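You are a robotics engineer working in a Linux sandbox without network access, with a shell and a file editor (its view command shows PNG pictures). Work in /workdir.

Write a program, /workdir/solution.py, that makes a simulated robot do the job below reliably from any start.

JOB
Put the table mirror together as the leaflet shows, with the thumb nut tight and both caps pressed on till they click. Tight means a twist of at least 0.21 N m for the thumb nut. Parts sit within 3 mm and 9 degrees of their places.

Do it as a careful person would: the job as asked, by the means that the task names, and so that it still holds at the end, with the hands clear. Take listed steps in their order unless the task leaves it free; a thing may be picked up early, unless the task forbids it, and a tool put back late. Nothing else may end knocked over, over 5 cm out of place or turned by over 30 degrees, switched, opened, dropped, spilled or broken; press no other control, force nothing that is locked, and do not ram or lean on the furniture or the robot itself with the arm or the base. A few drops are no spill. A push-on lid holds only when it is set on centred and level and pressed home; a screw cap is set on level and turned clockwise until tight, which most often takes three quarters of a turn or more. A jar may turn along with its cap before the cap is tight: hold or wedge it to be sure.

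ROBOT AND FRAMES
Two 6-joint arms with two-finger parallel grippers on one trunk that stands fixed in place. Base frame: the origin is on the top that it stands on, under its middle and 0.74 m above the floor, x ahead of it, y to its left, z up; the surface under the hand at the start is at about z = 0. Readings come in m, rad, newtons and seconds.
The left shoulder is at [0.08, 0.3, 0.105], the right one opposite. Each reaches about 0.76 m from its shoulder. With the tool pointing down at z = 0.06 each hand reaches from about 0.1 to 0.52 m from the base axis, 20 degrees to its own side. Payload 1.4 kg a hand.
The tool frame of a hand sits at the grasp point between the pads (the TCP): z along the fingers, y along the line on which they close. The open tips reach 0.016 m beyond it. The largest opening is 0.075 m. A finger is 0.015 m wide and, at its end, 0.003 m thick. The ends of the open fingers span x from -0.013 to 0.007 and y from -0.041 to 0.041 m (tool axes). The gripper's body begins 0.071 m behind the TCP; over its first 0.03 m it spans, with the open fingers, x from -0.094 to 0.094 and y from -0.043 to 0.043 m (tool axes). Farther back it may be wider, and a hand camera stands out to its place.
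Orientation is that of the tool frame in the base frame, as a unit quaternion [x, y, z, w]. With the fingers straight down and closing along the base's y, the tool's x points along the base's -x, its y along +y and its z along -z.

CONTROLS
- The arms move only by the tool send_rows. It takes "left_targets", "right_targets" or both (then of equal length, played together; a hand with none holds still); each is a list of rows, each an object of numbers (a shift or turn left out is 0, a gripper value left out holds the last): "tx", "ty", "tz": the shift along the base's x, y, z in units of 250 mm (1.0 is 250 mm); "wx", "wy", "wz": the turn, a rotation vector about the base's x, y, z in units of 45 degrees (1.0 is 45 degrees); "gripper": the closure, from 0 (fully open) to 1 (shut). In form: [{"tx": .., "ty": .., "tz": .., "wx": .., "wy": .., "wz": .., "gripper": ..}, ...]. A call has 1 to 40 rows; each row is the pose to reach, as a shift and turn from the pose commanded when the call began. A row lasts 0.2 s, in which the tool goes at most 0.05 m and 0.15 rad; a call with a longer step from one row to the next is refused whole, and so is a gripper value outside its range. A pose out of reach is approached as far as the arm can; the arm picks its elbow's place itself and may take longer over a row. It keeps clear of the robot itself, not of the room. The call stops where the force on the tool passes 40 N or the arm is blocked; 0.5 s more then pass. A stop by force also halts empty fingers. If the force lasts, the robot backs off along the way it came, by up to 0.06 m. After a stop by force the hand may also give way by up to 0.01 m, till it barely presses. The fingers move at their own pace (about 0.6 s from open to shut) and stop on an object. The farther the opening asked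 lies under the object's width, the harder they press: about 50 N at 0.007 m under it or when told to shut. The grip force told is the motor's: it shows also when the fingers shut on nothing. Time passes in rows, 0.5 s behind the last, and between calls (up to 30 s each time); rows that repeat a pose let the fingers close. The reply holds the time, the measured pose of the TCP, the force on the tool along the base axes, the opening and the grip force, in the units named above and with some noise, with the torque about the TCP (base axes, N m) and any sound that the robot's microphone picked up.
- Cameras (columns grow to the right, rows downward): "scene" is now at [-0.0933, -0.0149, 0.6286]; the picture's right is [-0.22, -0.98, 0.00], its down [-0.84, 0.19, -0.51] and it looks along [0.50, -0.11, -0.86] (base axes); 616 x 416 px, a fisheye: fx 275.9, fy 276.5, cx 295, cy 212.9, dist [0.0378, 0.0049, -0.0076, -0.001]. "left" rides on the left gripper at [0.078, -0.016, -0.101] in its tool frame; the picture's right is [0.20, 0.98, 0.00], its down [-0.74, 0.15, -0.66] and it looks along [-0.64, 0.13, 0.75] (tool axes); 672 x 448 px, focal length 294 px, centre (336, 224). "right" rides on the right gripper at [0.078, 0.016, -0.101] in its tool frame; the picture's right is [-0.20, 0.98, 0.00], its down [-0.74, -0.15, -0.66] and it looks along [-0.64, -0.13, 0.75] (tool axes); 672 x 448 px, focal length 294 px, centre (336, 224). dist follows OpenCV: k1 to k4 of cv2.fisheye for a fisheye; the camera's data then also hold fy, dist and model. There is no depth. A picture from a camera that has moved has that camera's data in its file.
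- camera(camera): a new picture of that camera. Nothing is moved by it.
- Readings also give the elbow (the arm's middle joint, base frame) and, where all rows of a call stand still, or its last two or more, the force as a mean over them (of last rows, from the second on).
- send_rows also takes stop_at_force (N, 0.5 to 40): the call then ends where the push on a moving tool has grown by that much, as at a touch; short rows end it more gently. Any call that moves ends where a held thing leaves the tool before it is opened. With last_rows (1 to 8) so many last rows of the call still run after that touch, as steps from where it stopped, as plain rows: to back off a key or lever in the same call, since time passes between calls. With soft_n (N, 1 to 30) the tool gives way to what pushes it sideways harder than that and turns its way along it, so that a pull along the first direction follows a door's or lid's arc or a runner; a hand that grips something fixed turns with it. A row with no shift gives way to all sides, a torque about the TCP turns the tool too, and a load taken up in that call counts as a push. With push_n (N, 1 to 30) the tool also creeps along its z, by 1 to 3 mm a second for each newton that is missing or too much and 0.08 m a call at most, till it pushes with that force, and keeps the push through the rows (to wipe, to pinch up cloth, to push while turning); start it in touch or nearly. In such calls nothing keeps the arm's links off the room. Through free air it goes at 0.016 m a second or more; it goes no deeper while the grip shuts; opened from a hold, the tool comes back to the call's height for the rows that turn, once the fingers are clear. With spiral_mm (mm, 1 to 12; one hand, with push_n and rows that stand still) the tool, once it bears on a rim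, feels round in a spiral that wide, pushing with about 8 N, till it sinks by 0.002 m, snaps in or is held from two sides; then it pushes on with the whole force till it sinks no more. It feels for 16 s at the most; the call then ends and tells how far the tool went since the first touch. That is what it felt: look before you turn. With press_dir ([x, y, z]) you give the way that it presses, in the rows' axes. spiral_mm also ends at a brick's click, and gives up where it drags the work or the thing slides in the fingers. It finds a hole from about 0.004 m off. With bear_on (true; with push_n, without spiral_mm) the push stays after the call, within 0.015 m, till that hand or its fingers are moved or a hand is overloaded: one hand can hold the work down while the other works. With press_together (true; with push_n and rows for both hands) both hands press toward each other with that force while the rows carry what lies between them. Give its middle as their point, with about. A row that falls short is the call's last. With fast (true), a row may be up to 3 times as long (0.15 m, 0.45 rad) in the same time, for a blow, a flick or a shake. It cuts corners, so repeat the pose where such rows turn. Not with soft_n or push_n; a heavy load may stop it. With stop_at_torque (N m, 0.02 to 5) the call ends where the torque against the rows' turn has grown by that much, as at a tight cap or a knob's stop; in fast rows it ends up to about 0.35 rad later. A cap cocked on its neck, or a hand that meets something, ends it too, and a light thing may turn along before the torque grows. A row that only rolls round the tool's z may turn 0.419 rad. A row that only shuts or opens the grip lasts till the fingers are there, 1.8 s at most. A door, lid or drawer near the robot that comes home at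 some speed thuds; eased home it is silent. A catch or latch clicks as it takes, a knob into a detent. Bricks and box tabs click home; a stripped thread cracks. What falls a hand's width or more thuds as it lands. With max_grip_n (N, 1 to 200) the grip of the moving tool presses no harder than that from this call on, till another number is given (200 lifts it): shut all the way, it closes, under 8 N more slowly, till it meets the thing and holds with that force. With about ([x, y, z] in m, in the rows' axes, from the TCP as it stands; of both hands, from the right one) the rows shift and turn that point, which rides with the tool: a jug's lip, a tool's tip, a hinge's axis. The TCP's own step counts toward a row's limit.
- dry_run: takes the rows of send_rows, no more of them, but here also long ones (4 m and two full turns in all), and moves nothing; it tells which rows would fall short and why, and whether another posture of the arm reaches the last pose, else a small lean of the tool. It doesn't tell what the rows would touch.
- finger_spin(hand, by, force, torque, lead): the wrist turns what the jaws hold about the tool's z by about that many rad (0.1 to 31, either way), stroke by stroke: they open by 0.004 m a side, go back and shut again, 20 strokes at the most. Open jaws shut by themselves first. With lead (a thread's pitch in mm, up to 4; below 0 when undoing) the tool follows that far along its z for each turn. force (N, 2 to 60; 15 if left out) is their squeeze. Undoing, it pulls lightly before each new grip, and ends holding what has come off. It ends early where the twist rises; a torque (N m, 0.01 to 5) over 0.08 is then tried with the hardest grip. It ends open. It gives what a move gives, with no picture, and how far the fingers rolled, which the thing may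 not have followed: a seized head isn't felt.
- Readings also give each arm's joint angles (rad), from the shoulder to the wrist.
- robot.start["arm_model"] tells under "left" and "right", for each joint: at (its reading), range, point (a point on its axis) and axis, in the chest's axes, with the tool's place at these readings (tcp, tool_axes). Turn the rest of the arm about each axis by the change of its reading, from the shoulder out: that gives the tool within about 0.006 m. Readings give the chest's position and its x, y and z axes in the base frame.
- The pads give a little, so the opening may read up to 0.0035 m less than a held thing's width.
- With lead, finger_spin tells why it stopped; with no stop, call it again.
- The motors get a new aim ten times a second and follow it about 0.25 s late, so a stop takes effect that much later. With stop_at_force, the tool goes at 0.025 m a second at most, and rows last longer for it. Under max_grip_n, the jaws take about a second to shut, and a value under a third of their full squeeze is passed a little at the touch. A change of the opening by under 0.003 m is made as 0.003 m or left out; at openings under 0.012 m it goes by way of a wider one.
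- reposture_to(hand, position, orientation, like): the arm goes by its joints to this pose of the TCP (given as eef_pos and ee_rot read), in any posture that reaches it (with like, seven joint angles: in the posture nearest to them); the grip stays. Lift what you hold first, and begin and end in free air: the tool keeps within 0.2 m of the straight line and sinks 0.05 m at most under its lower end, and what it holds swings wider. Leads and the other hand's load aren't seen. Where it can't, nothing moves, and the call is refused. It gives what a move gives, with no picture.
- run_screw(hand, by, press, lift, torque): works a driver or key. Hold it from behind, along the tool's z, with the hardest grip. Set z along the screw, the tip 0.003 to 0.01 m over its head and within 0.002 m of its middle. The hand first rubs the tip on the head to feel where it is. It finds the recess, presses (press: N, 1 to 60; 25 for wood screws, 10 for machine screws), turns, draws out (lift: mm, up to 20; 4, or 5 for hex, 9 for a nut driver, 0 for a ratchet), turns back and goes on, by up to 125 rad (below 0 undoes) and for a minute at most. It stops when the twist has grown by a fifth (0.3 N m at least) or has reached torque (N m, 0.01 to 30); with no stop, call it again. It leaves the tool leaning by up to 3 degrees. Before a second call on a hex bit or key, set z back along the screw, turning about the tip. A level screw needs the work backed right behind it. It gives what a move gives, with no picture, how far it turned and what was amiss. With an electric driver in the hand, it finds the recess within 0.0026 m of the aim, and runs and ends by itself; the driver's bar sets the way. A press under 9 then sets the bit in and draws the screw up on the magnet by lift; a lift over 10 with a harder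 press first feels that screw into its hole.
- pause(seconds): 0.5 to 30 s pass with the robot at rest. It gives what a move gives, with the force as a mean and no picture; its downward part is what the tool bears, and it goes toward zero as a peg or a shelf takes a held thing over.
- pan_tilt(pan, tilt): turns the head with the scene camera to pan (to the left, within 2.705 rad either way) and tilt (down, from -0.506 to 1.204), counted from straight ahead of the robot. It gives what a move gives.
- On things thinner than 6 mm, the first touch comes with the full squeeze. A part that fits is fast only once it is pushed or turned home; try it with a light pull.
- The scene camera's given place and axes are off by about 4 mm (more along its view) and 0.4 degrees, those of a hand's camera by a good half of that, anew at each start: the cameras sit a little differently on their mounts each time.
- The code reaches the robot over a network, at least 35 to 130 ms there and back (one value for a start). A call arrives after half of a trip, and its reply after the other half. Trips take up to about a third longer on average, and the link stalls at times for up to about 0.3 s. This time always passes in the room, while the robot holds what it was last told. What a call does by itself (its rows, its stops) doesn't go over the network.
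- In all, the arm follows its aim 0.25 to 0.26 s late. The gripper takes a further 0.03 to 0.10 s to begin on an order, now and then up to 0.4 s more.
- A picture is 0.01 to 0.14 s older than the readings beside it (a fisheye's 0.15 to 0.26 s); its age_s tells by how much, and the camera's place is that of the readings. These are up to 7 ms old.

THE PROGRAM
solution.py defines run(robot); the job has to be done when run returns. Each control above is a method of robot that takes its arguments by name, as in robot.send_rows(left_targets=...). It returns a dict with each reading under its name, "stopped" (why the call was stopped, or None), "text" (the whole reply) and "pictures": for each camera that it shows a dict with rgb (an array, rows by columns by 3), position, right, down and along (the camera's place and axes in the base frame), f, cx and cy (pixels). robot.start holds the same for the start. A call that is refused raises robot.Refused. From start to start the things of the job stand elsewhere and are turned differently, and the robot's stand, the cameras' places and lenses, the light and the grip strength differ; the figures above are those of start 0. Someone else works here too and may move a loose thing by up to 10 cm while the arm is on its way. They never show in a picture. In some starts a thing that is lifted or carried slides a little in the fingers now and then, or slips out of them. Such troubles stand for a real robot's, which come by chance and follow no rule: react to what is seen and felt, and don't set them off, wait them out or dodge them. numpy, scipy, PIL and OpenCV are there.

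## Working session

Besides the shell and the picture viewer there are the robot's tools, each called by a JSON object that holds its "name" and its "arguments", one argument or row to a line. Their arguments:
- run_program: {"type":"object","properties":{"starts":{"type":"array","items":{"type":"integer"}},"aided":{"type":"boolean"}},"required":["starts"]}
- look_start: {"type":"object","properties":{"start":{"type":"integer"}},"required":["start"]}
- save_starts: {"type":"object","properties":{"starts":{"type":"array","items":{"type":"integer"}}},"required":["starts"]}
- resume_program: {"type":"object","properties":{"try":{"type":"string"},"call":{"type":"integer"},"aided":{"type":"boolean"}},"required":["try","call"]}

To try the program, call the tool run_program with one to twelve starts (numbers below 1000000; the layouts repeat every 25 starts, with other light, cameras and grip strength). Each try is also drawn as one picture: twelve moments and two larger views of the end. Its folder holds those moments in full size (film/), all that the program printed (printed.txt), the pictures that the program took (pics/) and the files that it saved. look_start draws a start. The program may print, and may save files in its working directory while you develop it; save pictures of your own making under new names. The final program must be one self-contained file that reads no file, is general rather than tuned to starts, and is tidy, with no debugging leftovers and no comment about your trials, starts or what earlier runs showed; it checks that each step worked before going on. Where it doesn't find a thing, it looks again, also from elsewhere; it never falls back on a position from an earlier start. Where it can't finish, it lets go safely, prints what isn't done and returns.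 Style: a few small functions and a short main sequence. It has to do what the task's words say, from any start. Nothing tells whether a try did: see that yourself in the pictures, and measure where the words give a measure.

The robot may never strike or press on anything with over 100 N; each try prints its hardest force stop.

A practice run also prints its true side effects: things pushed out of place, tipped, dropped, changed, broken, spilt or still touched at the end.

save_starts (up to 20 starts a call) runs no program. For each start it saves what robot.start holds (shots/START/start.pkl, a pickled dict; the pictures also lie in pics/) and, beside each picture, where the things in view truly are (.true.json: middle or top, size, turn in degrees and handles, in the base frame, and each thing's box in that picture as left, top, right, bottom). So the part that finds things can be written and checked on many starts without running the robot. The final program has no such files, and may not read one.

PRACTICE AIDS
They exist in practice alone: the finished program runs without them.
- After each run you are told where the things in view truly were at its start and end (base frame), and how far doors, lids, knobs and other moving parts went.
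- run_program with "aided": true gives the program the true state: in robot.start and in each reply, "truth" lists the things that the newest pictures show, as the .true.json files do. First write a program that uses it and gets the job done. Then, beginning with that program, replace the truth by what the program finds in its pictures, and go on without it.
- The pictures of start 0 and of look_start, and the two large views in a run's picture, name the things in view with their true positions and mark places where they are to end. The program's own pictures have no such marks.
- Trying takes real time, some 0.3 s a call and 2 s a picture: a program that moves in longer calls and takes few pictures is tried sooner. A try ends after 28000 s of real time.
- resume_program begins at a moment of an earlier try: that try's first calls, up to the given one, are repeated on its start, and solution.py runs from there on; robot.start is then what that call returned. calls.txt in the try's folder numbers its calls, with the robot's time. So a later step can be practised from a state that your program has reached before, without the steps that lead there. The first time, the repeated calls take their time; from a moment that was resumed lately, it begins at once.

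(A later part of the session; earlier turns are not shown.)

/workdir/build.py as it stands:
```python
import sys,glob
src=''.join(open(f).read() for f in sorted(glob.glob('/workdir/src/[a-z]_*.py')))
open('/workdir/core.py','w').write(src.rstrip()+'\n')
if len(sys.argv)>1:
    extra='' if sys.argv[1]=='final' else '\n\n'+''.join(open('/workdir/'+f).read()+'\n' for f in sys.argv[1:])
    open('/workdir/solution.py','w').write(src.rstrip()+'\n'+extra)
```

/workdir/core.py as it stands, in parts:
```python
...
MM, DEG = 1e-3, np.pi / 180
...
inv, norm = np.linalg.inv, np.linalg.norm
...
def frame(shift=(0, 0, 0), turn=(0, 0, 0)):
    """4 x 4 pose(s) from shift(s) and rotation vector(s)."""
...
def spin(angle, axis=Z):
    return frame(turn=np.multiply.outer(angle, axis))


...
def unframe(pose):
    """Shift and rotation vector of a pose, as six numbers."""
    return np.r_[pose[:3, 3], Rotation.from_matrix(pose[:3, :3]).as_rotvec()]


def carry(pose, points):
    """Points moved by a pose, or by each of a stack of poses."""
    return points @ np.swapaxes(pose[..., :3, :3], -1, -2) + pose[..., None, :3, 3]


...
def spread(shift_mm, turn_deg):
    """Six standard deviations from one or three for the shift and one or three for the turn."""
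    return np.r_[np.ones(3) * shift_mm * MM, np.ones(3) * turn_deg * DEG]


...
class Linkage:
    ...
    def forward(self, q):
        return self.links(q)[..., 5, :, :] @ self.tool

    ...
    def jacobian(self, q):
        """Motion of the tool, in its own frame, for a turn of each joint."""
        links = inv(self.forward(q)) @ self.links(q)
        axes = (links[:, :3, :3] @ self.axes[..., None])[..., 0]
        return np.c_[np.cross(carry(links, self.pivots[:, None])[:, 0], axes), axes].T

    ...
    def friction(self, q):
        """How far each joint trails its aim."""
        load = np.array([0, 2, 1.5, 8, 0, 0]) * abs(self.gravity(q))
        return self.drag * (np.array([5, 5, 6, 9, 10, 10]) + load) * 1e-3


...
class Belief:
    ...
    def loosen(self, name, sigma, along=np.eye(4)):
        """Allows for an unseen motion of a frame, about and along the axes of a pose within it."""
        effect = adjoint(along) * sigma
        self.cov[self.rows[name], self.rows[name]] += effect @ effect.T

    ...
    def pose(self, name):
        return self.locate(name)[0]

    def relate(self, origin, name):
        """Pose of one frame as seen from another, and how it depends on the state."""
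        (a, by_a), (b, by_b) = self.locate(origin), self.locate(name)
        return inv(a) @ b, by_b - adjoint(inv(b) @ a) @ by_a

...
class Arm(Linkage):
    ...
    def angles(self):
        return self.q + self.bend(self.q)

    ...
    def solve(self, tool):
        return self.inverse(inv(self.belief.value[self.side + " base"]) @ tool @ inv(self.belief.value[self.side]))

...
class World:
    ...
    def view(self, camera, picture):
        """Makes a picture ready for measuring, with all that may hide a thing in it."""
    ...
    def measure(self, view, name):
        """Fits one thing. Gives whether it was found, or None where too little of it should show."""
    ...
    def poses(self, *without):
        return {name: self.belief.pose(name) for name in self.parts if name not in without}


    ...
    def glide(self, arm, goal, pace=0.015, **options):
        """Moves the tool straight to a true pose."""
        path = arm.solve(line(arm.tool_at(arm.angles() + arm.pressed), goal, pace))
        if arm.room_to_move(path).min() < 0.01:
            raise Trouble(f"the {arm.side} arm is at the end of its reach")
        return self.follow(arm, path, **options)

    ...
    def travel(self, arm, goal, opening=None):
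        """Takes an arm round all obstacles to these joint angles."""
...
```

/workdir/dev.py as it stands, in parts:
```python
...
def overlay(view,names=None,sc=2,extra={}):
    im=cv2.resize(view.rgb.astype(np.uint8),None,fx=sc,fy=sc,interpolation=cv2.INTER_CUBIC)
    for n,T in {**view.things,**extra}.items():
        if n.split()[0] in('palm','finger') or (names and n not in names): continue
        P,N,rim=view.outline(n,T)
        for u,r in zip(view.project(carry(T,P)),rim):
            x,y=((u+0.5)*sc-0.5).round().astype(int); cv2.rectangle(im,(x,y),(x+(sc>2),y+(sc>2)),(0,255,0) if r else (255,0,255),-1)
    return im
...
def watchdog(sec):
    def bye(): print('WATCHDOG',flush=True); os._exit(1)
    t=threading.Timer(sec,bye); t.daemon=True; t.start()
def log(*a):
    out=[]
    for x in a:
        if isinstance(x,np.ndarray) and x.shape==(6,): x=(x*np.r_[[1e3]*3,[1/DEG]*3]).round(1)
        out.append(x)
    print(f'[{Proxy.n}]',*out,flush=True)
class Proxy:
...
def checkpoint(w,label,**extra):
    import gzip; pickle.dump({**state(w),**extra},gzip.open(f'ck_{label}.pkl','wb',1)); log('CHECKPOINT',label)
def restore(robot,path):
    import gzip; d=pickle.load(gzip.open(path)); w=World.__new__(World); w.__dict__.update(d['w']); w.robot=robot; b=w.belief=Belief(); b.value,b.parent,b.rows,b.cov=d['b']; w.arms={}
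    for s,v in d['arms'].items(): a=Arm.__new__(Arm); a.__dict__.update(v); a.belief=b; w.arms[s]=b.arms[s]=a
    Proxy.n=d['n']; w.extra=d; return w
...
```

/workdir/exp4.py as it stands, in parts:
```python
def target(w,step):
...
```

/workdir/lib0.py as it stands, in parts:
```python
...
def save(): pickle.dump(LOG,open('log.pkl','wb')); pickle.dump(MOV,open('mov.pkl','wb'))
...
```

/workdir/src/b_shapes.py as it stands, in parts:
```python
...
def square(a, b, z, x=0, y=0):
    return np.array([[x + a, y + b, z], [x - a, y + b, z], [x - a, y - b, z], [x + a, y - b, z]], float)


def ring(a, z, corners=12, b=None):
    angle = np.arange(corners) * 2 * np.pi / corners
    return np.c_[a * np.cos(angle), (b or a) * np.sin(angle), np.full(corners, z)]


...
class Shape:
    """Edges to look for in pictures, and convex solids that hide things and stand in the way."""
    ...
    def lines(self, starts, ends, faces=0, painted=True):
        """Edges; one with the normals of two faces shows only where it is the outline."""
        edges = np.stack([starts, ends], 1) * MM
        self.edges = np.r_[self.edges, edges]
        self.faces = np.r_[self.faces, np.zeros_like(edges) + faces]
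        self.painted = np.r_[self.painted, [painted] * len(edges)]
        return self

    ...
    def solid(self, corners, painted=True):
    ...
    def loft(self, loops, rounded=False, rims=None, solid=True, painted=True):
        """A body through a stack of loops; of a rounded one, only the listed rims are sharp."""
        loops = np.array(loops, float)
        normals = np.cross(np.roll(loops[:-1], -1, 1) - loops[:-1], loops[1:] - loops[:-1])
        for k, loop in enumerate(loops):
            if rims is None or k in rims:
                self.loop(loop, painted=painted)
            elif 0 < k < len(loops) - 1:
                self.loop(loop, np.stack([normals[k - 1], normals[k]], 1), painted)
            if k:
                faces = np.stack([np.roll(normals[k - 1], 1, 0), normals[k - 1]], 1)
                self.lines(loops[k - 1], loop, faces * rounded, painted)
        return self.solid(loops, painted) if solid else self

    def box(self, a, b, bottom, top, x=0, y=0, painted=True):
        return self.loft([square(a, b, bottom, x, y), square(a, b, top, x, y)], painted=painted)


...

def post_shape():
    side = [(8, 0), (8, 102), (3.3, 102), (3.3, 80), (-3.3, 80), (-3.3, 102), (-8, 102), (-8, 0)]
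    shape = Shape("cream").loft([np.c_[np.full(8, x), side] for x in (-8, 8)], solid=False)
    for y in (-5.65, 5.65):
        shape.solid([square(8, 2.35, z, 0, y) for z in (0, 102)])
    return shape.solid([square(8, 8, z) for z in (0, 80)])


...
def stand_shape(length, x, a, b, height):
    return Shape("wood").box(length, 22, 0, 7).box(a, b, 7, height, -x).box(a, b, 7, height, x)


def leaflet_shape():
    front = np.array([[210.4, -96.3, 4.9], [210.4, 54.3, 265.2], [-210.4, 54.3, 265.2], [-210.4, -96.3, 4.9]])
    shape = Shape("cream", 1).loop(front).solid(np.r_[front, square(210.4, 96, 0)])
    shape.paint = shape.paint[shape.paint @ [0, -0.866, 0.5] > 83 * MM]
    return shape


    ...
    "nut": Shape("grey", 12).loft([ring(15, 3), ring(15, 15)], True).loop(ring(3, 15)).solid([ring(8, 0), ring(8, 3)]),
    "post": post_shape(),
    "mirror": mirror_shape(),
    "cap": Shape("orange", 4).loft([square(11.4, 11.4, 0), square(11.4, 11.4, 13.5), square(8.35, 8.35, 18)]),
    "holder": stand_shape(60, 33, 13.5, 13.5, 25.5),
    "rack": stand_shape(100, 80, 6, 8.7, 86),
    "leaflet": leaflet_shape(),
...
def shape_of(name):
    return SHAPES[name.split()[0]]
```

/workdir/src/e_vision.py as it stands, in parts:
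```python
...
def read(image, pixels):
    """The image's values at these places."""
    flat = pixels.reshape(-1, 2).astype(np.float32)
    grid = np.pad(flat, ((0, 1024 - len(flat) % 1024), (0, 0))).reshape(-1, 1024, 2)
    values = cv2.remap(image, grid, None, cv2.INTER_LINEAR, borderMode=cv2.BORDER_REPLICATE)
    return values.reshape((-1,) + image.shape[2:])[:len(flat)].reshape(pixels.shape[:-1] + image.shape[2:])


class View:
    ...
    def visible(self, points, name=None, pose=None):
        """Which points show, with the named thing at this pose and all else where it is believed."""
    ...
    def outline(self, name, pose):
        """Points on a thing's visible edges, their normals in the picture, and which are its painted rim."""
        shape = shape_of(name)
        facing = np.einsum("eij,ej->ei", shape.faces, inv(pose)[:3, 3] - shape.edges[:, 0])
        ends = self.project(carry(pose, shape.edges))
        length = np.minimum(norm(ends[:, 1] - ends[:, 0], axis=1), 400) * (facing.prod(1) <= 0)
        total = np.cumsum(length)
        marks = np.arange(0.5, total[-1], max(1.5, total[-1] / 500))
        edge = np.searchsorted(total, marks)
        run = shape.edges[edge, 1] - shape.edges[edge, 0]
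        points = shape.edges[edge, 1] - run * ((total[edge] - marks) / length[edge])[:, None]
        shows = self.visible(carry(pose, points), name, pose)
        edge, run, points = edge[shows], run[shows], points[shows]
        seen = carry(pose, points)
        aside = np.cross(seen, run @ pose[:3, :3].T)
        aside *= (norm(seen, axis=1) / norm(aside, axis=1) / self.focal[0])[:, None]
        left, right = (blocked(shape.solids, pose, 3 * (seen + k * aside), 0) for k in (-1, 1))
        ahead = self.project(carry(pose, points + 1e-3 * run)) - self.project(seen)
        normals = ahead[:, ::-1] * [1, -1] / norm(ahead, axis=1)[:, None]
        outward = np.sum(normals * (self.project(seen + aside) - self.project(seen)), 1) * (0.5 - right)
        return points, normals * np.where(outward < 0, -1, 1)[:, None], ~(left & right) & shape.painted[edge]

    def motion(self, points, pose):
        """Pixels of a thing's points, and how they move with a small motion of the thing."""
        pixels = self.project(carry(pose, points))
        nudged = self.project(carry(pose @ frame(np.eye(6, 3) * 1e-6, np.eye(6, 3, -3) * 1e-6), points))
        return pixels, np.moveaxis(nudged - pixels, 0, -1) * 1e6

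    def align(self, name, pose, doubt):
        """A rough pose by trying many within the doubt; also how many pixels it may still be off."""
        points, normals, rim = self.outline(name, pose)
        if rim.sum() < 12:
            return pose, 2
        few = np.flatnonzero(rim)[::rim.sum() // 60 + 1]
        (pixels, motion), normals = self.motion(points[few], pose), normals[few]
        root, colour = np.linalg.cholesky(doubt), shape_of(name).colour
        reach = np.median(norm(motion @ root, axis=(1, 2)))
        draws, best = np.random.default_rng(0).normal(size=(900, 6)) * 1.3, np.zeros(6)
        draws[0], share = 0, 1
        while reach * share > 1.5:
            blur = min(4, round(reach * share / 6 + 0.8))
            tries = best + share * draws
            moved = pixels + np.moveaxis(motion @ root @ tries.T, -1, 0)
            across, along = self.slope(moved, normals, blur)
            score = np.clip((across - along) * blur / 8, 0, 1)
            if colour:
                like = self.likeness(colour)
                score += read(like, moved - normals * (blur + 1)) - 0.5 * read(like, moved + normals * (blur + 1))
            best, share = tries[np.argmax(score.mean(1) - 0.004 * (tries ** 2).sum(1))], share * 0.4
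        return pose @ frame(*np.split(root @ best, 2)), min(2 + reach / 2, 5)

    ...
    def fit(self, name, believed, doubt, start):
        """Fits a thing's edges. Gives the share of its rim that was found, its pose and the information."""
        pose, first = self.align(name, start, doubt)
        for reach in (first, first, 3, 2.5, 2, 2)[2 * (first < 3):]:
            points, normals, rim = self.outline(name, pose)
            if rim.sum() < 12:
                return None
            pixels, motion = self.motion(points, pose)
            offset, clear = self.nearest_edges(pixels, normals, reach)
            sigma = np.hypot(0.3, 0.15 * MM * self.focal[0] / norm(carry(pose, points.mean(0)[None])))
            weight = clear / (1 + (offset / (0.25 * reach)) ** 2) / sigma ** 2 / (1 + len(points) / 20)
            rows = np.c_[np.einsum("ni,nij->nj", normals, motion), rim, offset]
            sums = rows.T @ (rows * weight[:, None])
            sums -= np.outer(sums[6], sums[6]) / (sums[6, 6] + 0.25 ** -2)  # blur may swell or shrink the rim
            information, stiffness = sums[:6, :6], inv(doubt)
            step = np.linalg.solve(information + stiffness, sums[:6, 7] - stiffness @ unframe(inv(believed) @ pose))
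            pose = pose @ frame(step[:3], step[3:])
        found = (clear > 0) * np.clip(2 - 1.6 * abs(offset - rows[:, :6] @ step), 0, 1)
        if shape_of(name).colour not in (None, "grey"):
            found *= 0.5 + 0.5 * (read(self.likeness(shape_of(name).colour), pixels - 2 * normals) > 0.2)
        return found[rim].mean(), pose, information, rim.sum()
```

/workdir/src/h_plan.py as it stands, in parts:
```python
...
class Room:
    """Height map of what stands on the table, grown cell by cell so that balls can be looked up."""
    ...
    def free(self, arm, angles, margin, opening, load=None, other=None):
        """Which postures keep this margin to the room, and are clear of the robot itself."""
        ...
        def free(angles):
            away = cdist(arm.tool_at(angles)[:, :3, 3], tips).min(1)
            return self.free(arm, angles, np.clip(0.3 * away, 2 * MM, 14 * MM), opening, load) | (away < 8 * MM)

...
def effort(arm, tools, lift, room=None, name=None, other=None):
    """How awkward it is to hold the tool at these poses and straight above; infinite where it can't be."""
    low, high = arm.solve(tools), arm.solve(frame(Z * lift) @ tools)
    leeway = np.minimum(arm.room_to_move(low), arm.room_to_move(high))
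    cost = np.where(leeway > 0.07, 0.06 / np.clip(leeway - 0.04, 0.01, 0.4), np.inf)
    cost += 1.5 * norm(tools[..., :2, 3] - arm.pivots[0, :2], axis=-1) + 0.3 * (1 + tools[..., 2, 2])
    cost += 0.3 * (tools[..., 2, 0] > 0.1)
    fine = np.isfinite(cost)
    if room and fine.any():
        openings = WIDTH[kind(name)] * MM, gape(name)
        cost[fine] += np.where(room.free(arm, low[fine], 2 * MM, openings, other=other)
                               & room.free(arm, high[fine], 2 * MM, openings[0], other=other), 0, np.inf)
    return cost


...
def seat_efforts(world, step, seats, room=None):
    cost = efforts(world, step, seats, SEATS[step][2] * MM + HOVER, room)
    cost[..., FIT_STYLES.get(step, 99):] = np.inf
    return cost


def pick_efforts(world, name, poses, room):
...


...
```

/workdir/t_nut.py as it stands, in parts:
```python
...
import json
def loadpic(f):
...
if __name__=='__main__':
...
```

View /tmp/a.png

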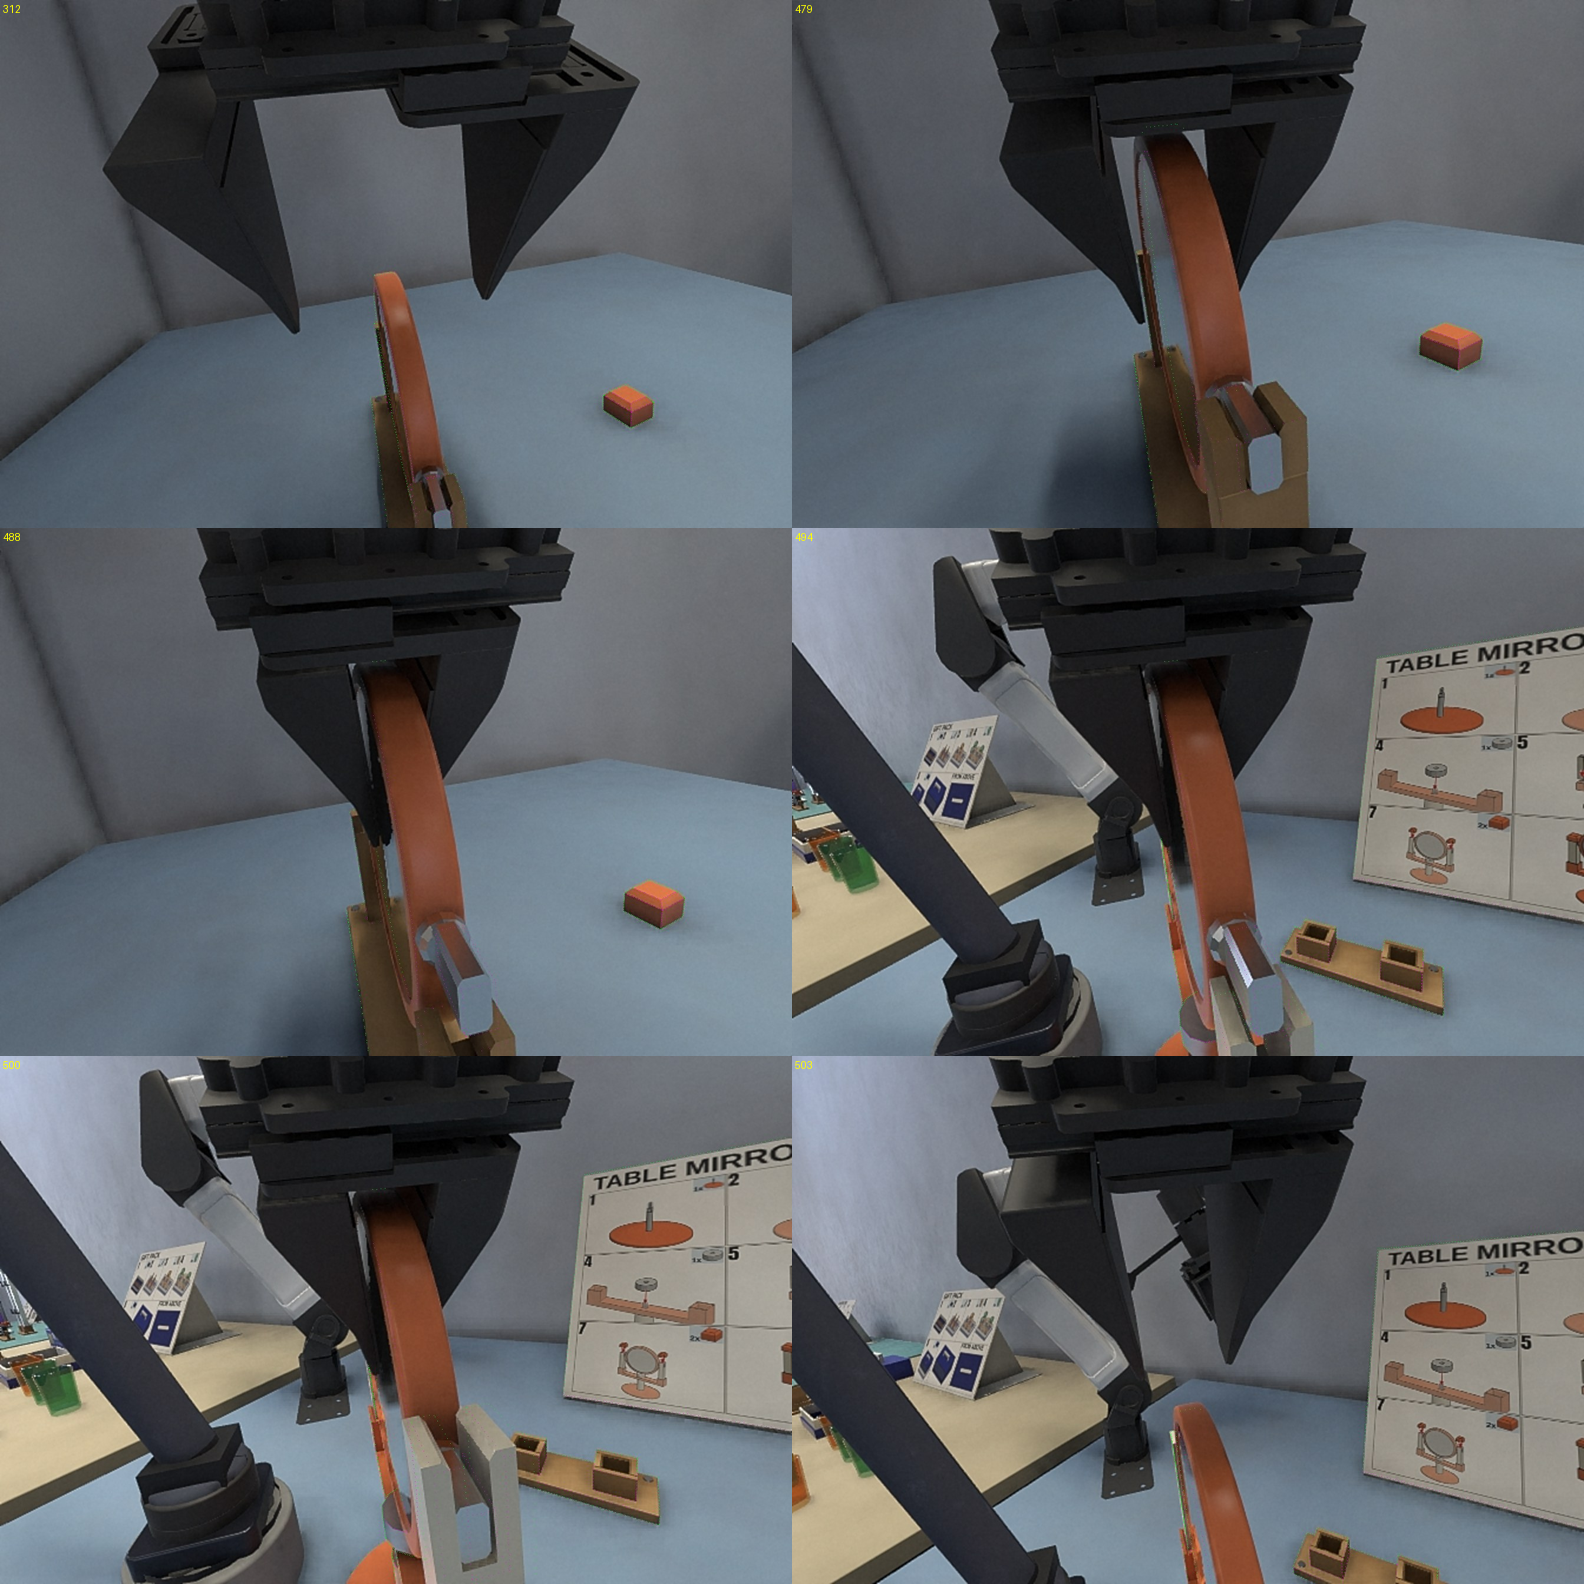

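```bash
cd /workdir; ls runs/018_start0/pics/*_right.png | tail -12; python - <<'EOF'
import glob
from PIL import Image
fs=sorted(glob.glob('runs/018_start0/pics/*_right.png'))
o=Image.new('RGB',(1600,1000))
for k,f in enumerate([fs[-10],fs[-6],fs[-3],fs[-2]]):
    o.paste(Image.open(f).rotate(180).crop((310,290,470,448)).resize((500,494),Image.BICUBIC),(500*(k%3),500*(k//3)))
fs=sorted(glob.glob('runs/017_start0/pics/*_right.png')); print(fs)
o.paste(Image.open(fs[6]).rotate(180).crop((300,180,460,338)).resize((500,494),Image.BICUBIC),(500,500))
o.paste(Image.open(fs[7]).rotate(180).crop((300,180,460,338)).resize((500,494),Image.BICUBIC),(1000,500))
o.save('/tmp/a.png')
EOF
```

```text
runs/018_start0/pics/523_right.png
runs/018_start0/pics/526_right.png
runs/018_start0/pics/528_right.png
runs/018_start0/pics/530_right.png
runs/018_start0/pics/532_right.png
runs/018_start0/pics/535_right.png
runs/018_start0/pics/537_right.png
runs/018_start0/pics/539_right.png
runs/018_start0/pics/541_right.png
runs/018_start0/pics/543_right.png
runs/018_start0/pics/549_right.png
runs/018_start0/pics/552_right.png
['runs/017_start0/pics/251_right.png', 'runs/017_start0/pics/255_right.png', 'runs/017_start0/pics/261_right.png', 'runs/017_start0/pics/291_right.png', 'runs/017_start0/pics/293_right.png', 'runs/017_start0/pics/296_right.png', 'runs/017_start0/pics/299_right.png', 'runs/017_start0/pics/301_right.png', 'runs/017_start0/pics/303_right.png', 'runs/017_start0/pics/305_right.png', 'runs/017_start0/pics/307_right.png', 'runs/017_start0/pics/309_right.png', 'runs/017_start0/pics/311_right.png', 'runs/017_start0/pics/318_right.png', 'runs/017_start0/pics/321_right.png']
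```

View /tmp/a.png

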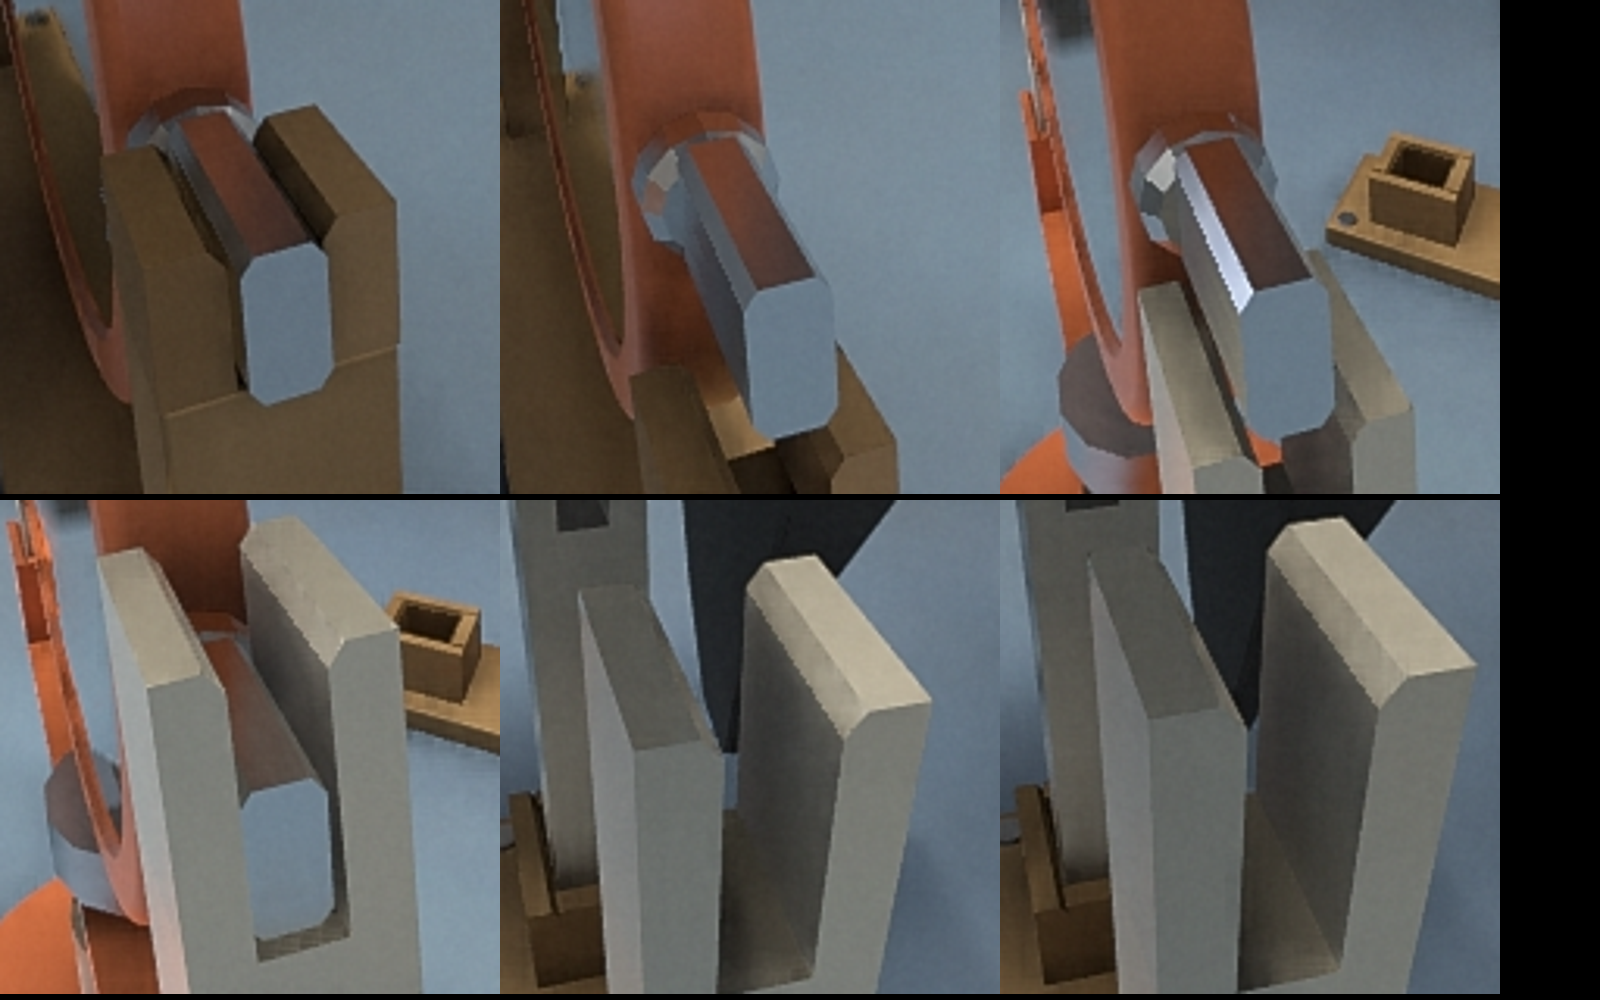

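```bash
cd /workdir; python - <<'EOF'
s=open('src/b_shapes.py').read()
old=s[s.index('        loops = np.array(loops, float)\n'):s.index('        return self.solid(loops, painted) if solid')]
new='''        loops = np.array(loops, float)
        sides = np.cross(np.roll(loops[:-1], -1, 1) - loops[:-1], loops[1:] - loops[:-1])
        lid = np.cross(loops[0], np.roll(loops[0], -1, 0)).sum(0) + 0 * sides[:1]
        normals = np.r_[-lid, sides, lid]
        for k, loop in enumerate(loops):
            self.loop(loop, 0 if rims is None or k in rims else np.stack(normals[k:k + 2], 1), painted)
            if k:
                self.lines(loops[k - 1], loop, np.stack([np.roll(normals[k], 1, 0), normals[k]], 1) * rounded, painted)
'''
s=s.replace(old,new)
old=s[s.index('def post_shape'):s.index('def leaflet_shape')]
new='''def fork(shape, x, length, width, bottom, floor, top):
    """Adds an upright with a bevelled slot along x."""
    prong = np.array([(width, bottom), (width, top), (4.8, top), (3.3, top - 1.5), (3.3, floor)])
    ends = x - length, x + length
    shape.loft([np.c_[np.full(10, end), np.r_[prong, prong[::-1] * [-1, 1]]] for end in ends], solid=False)
    for sign in (-1, 1):
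        shape.solid([np.c_[np.full(5, end), prong * [sign, 1]] for end in ends])
    return shape.solid([square(length, width, z, x) for z in (bottom, floor)])


def mirror_shape():
    def circle(radius, y):
        return ring(radius, y, 48)[:, [0, 2, 1]]
    shape = Shape("orange")
    shape.loft([circle(66.3, -6.3), circle(67.3, -5.3), circle(67.3, 5.3), circle(66.3, 6.3)], True, [])
    shape.paint = shape.paint[norm(shape.paint[:, ::2], axis=1) > 61 * MM]
    tab = np.array([(3, 4), (2, 5), (-2, 5), (-3, 4), (-3, -4), (-2, -5), (2, -5), (3, -4)])
    for sign in (-1, 1):
        shape.loop(circle(60, 6.3 * sign)).loft([np.c_[np.full(8, x * sign), tab] for x in (71, 87)], painted=False)
        shape.solid([ring(6, x * sign)[:, ::-1] for x in (66, 70)], painted=False)
    return shape


def holder_shape():
    shape = Shape("wood").box(60, 22, 0, 7)
    for x in (-33, 33):
        shape.box(13.5, 13.5, 7, 25.5, x)
    return shape


def rack_shape():
    shape = Shape("wood").box(100, 22, 0, 7)
    for x in (-80, 80):
        fork(shape, x, 6, 8.7, 7, 75, 86)
    return shape


'''
s=s.replace(old,new).replace('"post": post_shape()','"post": fork(Shape("cream"), 0, 8, 8, 0, 80, 102)').replace('stand_shape(60, 33, 13.5, 13.5, 25.5)','holder_shape()').replace('stand_shape(100, 80, 6, 8.7, 86)','rack_shape()')
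open('src/b_shapes.py','w').write(s)
s=open('src/e_vision.py').read()
old=s[s.index('        if shape_of(name).colour not in (None'):s.index('        return found[rim]')]
s=s.replace(old,'')
open('src/e_vision.py','w').write(s)
EOF
python build.py; cat > t_fit.py <<'EOF'
exec(open('t_nut.py').read().split("if __name__")[0])
ims=[]
for ck,f,names in [('018_start0/ck_mirror_above','018_start0/pics/543_right',['mirror','post 1','post 2']),('018_start0/ck_mirror_in','018_start0/pics/552_right',['mirror','post 1','post 2']),('017_start0/ck_post1_above','017_start0/pics/311_right',['post 1','post 2','crossbar','column'])]:
    w=restore(None,f'runs/{ck}.pkl'); b=w.belief; v=w.view('right',loadpic(f'runs/{f}.png'))
    for n in names*2:
        b.loosen(n,spread(0.5,0.3)); r=w.measure(v,n); print(n,r,np.round(w.last[:2],2),(unframe(inv(w.last[3])@w.last[2])*np.r_[[1e3]*3,[57]*3]).round(1))
    ims.append(overlay(v,sc=3)[::-1,::-1][250:1344,800:1400])
Image.fromarray(np.hstack(ims)).save('/tmp/a.png')
EOF
python t_fit.py; df -h /workdir | tail -1
```

```text
mirror False [  0.31 102.  ] [ 0.4  2.7 -3.7  3.3 -2.8  0.3]
post 1 False [ 0.56 49.  ] [ 0.1  0.3  0.6 -0.2  0.1 -0.1]
post 2 True [ 0.76 84.  ] [ 0.   0.3  0.   0.1 -0.1 -0.3]
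mirror False [  0.37 102.  ] [ 0.1  3.  -3.4  3.4 -2.7  0.3]
post 1 True [ 0.9 56. ] [-1.4  0.1  1.2 -0.3 -1.2 -0.1]
post 2 True [ 0.68 90.  ] [ 0.  -0.2  0.   0.6 -0.1 -0. ]
mirror True [ 0.78 72.  ] [0.8 0.3 2.5 0.9 0.3 1.4]
post 1 None [ 0.78 72.  ] [0.8 0.3 2.5 0.9 0.3 1.4]
post 2 True [ 0.89 39.  ] [-0.1  0.3  0.3  0.1 -0.2  0. ]
mirror True [ 0.79 73.  ] [ 0.5 -0.  -0.1  0.   0.1  0.1]
post 1 None [ 0.79 73.  ] [ 0.5 -0.  -0.1  0.   0.1  0.1]
post 2 True [ 0.93 38.  ] [-0.   0.4  0.1  0.3 -0.1  0.1]
post 1 True [  0.88 122.  ] [-0.  -0.  -0.1 -0.  -0.1 -0. ]
post 2 True [  0.75 136.  ] [ 0.  -0.1 -0.2  0.   0.  -0. ]
crossbar True [  0.77 106.  ] [-0.1  0.  -0.  -0.   0.   0. ]
column True [ 0.89 39.  ] [-0.2 -0.  -0.  -0.   0.2 -0. ]
post 1 True [  0.87 123.  ] [-0.   0.  -0.1 -0.  -0.1  0. ]
post 2 True [  0.75 136.  ] [-0.  -0.  -0.1 -0.   0.  -0. ]
crossbar True [  0.76 106.  ] [-0.1  0.  -0.1  0.   0.  -0. ]
column True [ 0.92 39.  ] [-0.1 -0.1 -0.1 -0.   0.2 -0.1]
/dev/vda        252G  2.1G   80G   3% /
```

View /tmp/a.png

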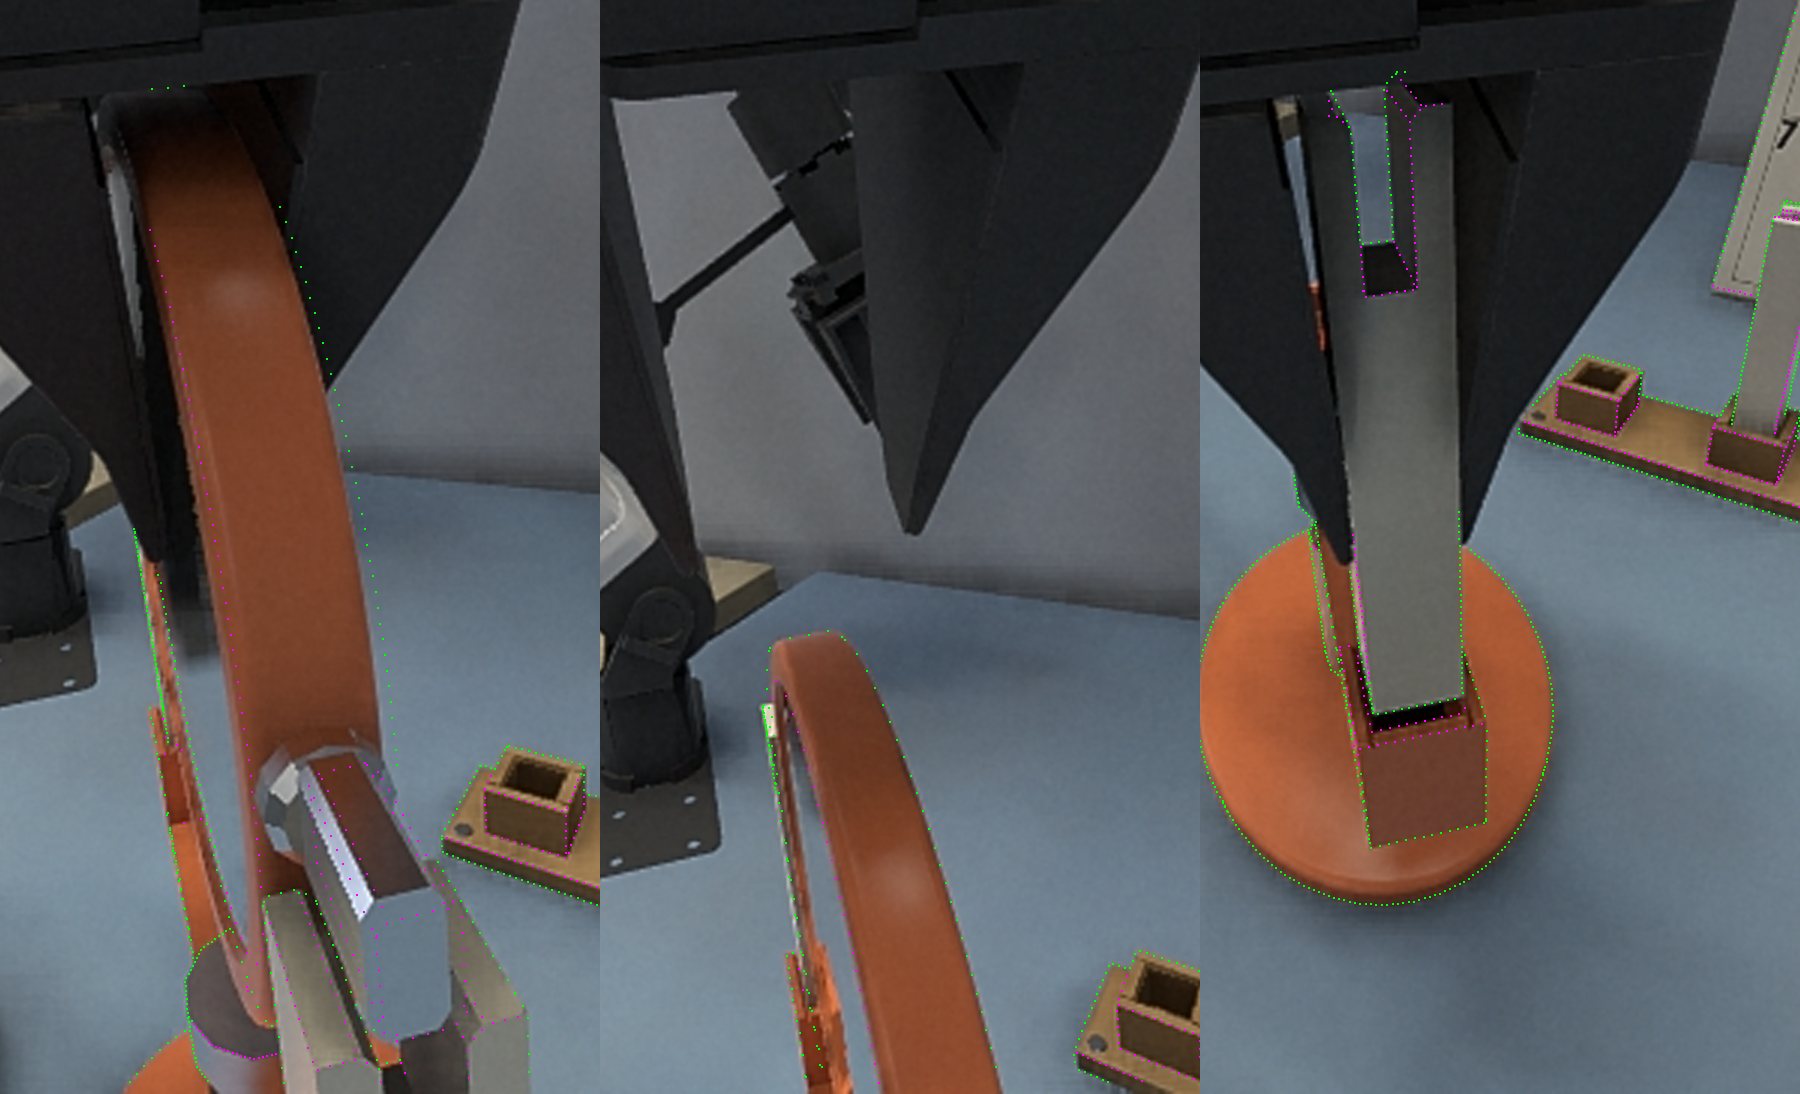

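```bash
cd /workdir; python - <<'EOF'
s=open('src/e_vision.py').read()
s=s.replace('''        marks = np.arange(0.5, total[-1], max(1.5, total[-1] / 500))''','''        marks = np.arange(0.5, total[-1], max(1.5, total[-1] / 1000))''')
s=s.replace('''        shows = self.visible(carry(pose, points), name, pose)
''','''        shows = np.flatnonzero(self.visible(carry(pose, points), name, pose))
        shows = shows[::len(shows) // 300 + 1]
''')
open('src/e_vision.py','w').write(s)
EOF
python build.py; cat > t_fit.py <<'EOF'
exec(open('t_nut.py').read().split("if __name__")[0])
ims=[]
w=restore(None,'runs/018_start0/ck_mirror_above.pkl'); b=w.belief; v=w.view('right',loadpic('runs/018_start0/pics/543_right.png'))
v.things={k:T for k,T in v.things.items() if k.split()[0] in('finger','palm','post')}
T0=b.relate(v.camera,'mirror')[0]; D=np.diag(spread(2,2)**2); rng=np.random.default_rng(0)
res=[]
for k in range(12):
    t=time.time(); S=T0@frame(*np.split(rng.normal(size=6)*spread(2,2)*(k>0),2))
    r=v.fit('mirror',S,D,S); r=v.fit('mirror',r[1],D/4,r[1]); res.append(r); print(round(r[0],2),r[3],(unframe(inv(T0)@r[1])*np.r_[[1e3]*3,[57]*3]).round(1),round(time.time()-t,2))
T=max(res,key=lambda r:r[0])[1]
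im=overlay(v,['mirror'],sc=4,extra={'mirror':T})[::-1,::-1]
Image.fromarray(np.hstack([im[350:1100,1100:1800],im[1042:1792,1100:1800]])).save('/tmp/a.png')
EOF
python t_fit.py
```

```text
0.78 179 [-1.8 -4.5  2.4 -2.3  2.1 -5.2] 0.26
0.81 94 [0.6 2.1 0.5 0.5 0.5 0.9] 0.23
0.51 101 [-4.2  3.3 -4.4  3.5 -0.1 -0. ] 0.21
0.78 95 [0.5 2.1 0.6 0.5 0.5 0.8] 0.22
0.79 96 [0.5 2.1 0.6 0.4 0.8 0.8] 0.22
0.78 95 [0.3 2.2 0.8 0.4 0.6 0.8] 0.22
0.79 98 [ 0.1  2.2  1.   0.5 -3.4  0.8] 0.2
0.73 99 [0.7 2.3 1.1 0.3 5.1 1.1] 0.18
0.79 94 [0.5 2.2 0.7 0.5 0.5 0.9] 0.22
0.8 173 [-3.8 -4.3  0.1 -2.1 -3.4 -5.3] 0.22
0.82 179 [-1.7 -4.3  4.9 -2.2  2.2 -5.2] 0.23
0.79 94 [0.5 2.2 0.8 0.4 0.5 0.8] 0.22
```

View /tmp/a.png

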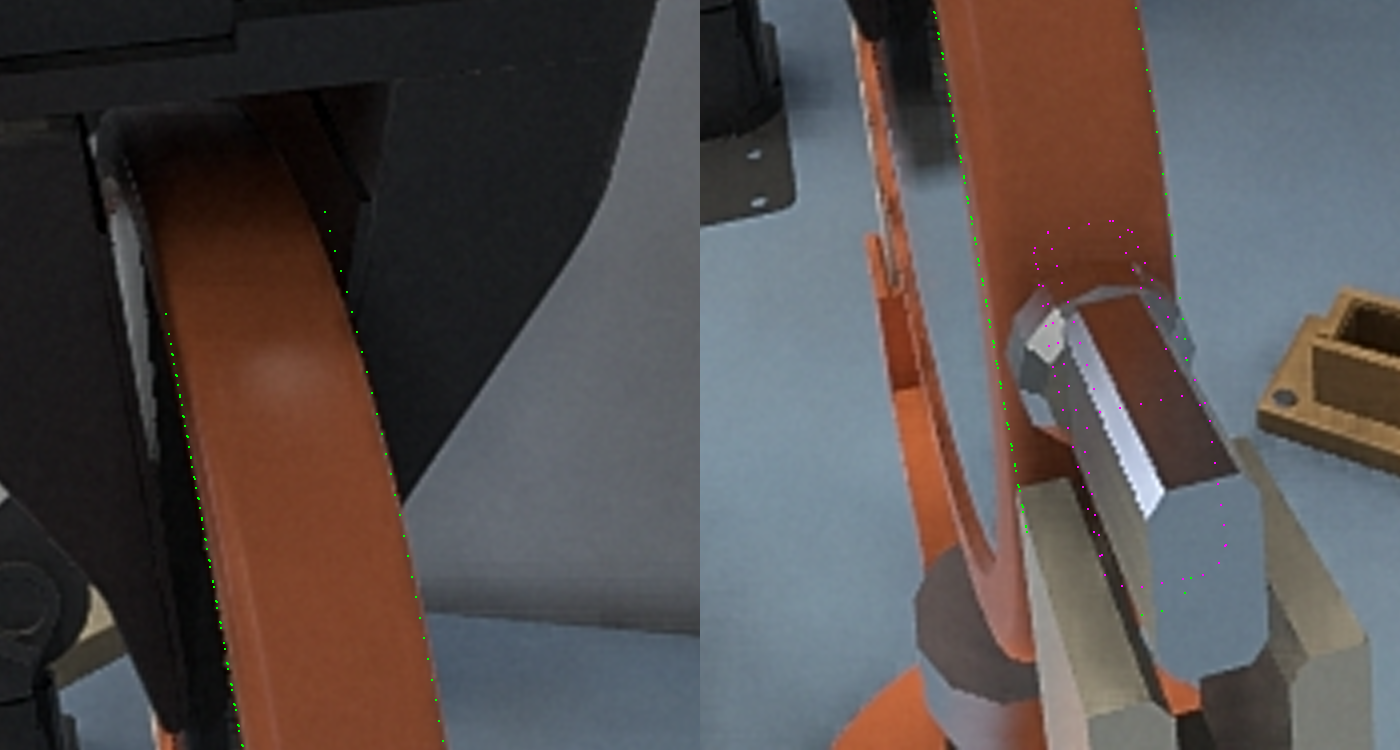

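```bash
cd /workdir; cat > t_kp.py <<'EOF'
exec(open('core.py').read()); exec(open('dev.py').read())
import glob
w=restore(None,'runs/018_start0/ck_mirror_above.pkl')
L=[];T=[];H=[]
for f in sorted(glob.glob('runs/01[3-8]_start0/mov.txt')):
    for l in open(f):
        d=eval(l); arm=w.arms[d['side']]; q=np.array(d['a1']); R=arm.forward(q)[:3,:3]
        if not np.any(d['h1']): continue
        tau=-arm.jacobian(q).T@np.r_[R.T@d['F'],R.T@d['M']]
        L.append(np.array(d['goal'])-q+np.array(d['fr'])*d['h1']); T.append(tau); H.append(d['h1'])
L,T,H=map(np.array,(L,T,H))
for j in range(6):
    ok=abs(L[:,j])<0.08; k=np.polyfit(L[ok,j],T[ok,j],1); print(j,ok.sum(),k.round(2),'res',np.std(np.polyval(k,L[ok,j])-T[ok,j]).round(3),'sd',T[ok,j].std().round(2),L[ok,j].std().round(4),'fric',np.median(T[ok,j]*H[ok,j]).round(2))
EOF
python t_kp.py
```

```text
0 276 [8.58 0.1 ] res 0.309 sd 0.32 0.0098 fric 0.11
1 276 [-3.    0.05] res 0.626 sd 0.63 0.0135 fric -0.22
2 276 [55.83 -0.23] res 0.643 sd 1.14 0.0168 fric 0.91
3 276 [ 0.79 -0.03] res 0.739 sd 0.74 0.0147 fric 0.32
4 276 [-0.57  0.01] res 0.154 sd 0.15 0.0148 fric -0.02
5 275 [5.87 0.03] res 0.1 sd 0.12 0.0125 fric 0.06
```

```bash
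cd /workdir; python - <<'EOF'
s=open('src/e_vision.py').read()
old=s[s.index('        few = np.flatnonzero(rim)'):s.index('        root, colour =')]
new='''        few = slice(None, None, len(points) // 80 + 1)
        (pixels, motion), normals, rim = self.motion(points[few], pose), normals[few], rim[few]
'''
s=s.replace(old,new).replace("score += read(like, moved - normals * (blur + 1)) - 0.5 * read(like, moved + normals * (blur + 1))","score += rim * (read(like, moved - normals * (blur + 1)) - read(like, moved + normals * (blur + 1)) / 2)")
open('src/e_vision.py','w').write(s)
s=open('src/h_plan.py').read()
s=s.replace("room.free(arm, low[fine], 2 * MM, openings, other=other)","room.free(arm, low[fine], 0, openings, other=other)").replace("room.free(arm, high[fine], 2 * MM, openings[0], other=other)","room.free(arm, high[fine], 0, openings[0], other=other)")
open('src/h_plan.py','w').write(s)
EOF
cat > exp5.py <<'EOF'
def run(robot):
    watchdog(600); robot=Proxy(robot); w=restore(robot,'/workdir/runs/018_start0/ck_mirror_in.pkl'); b=w.belief; arm=w.arms['right']
    for turn in (spin(np.pi-30*DEG,Y),spin(25*DEG,X)@spin(np.pi-15*DEG,Y)):
        T=frame([0.36,-0.2,0.04])@turn; w.travel(arm,arm.solve(T),0); w.glide(arm,frame(-Z*0.025)@T)
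        for d in (0.03,0.035,0.04,0.045,0.05,0.055,0.06):
            r=w.glide(arm,frame(-Z*d)@T,press=True); log(unframe(inv(T)@b.pose('right')),r['right_ft_force'],r['right_moment'])
            q=arm.angles(); R=arm.forward(q)[:3,:3]; tau=-arm.jacobian(q).T@np.r_[R.T@r['right_ft_force'],R.T@r['right_moment']]
            print('   lag',((arm.pressed+arm.friction(q)*arm.heading)*1e3).round(),'tau',tau.round(2))
        w.glide(arm,T)
    room=Room(w,w.poses('cap 1'))
    print(pick_efforts(w,'cap 1',b.pose('cap 1'),room),seat_efforts(w,'cap 1',target(w,'cap 1'),room),seat_efforts(w,'cap 1',target(w,'cap 1')),seat_efforts(w,'cap 2',target(w,'cap 2'),room),sep='\n')
    checkpoint(w,'x')
EOF
python build.py dev.py exp.py exp4.py exp5.py
```

```text
(no output)
```

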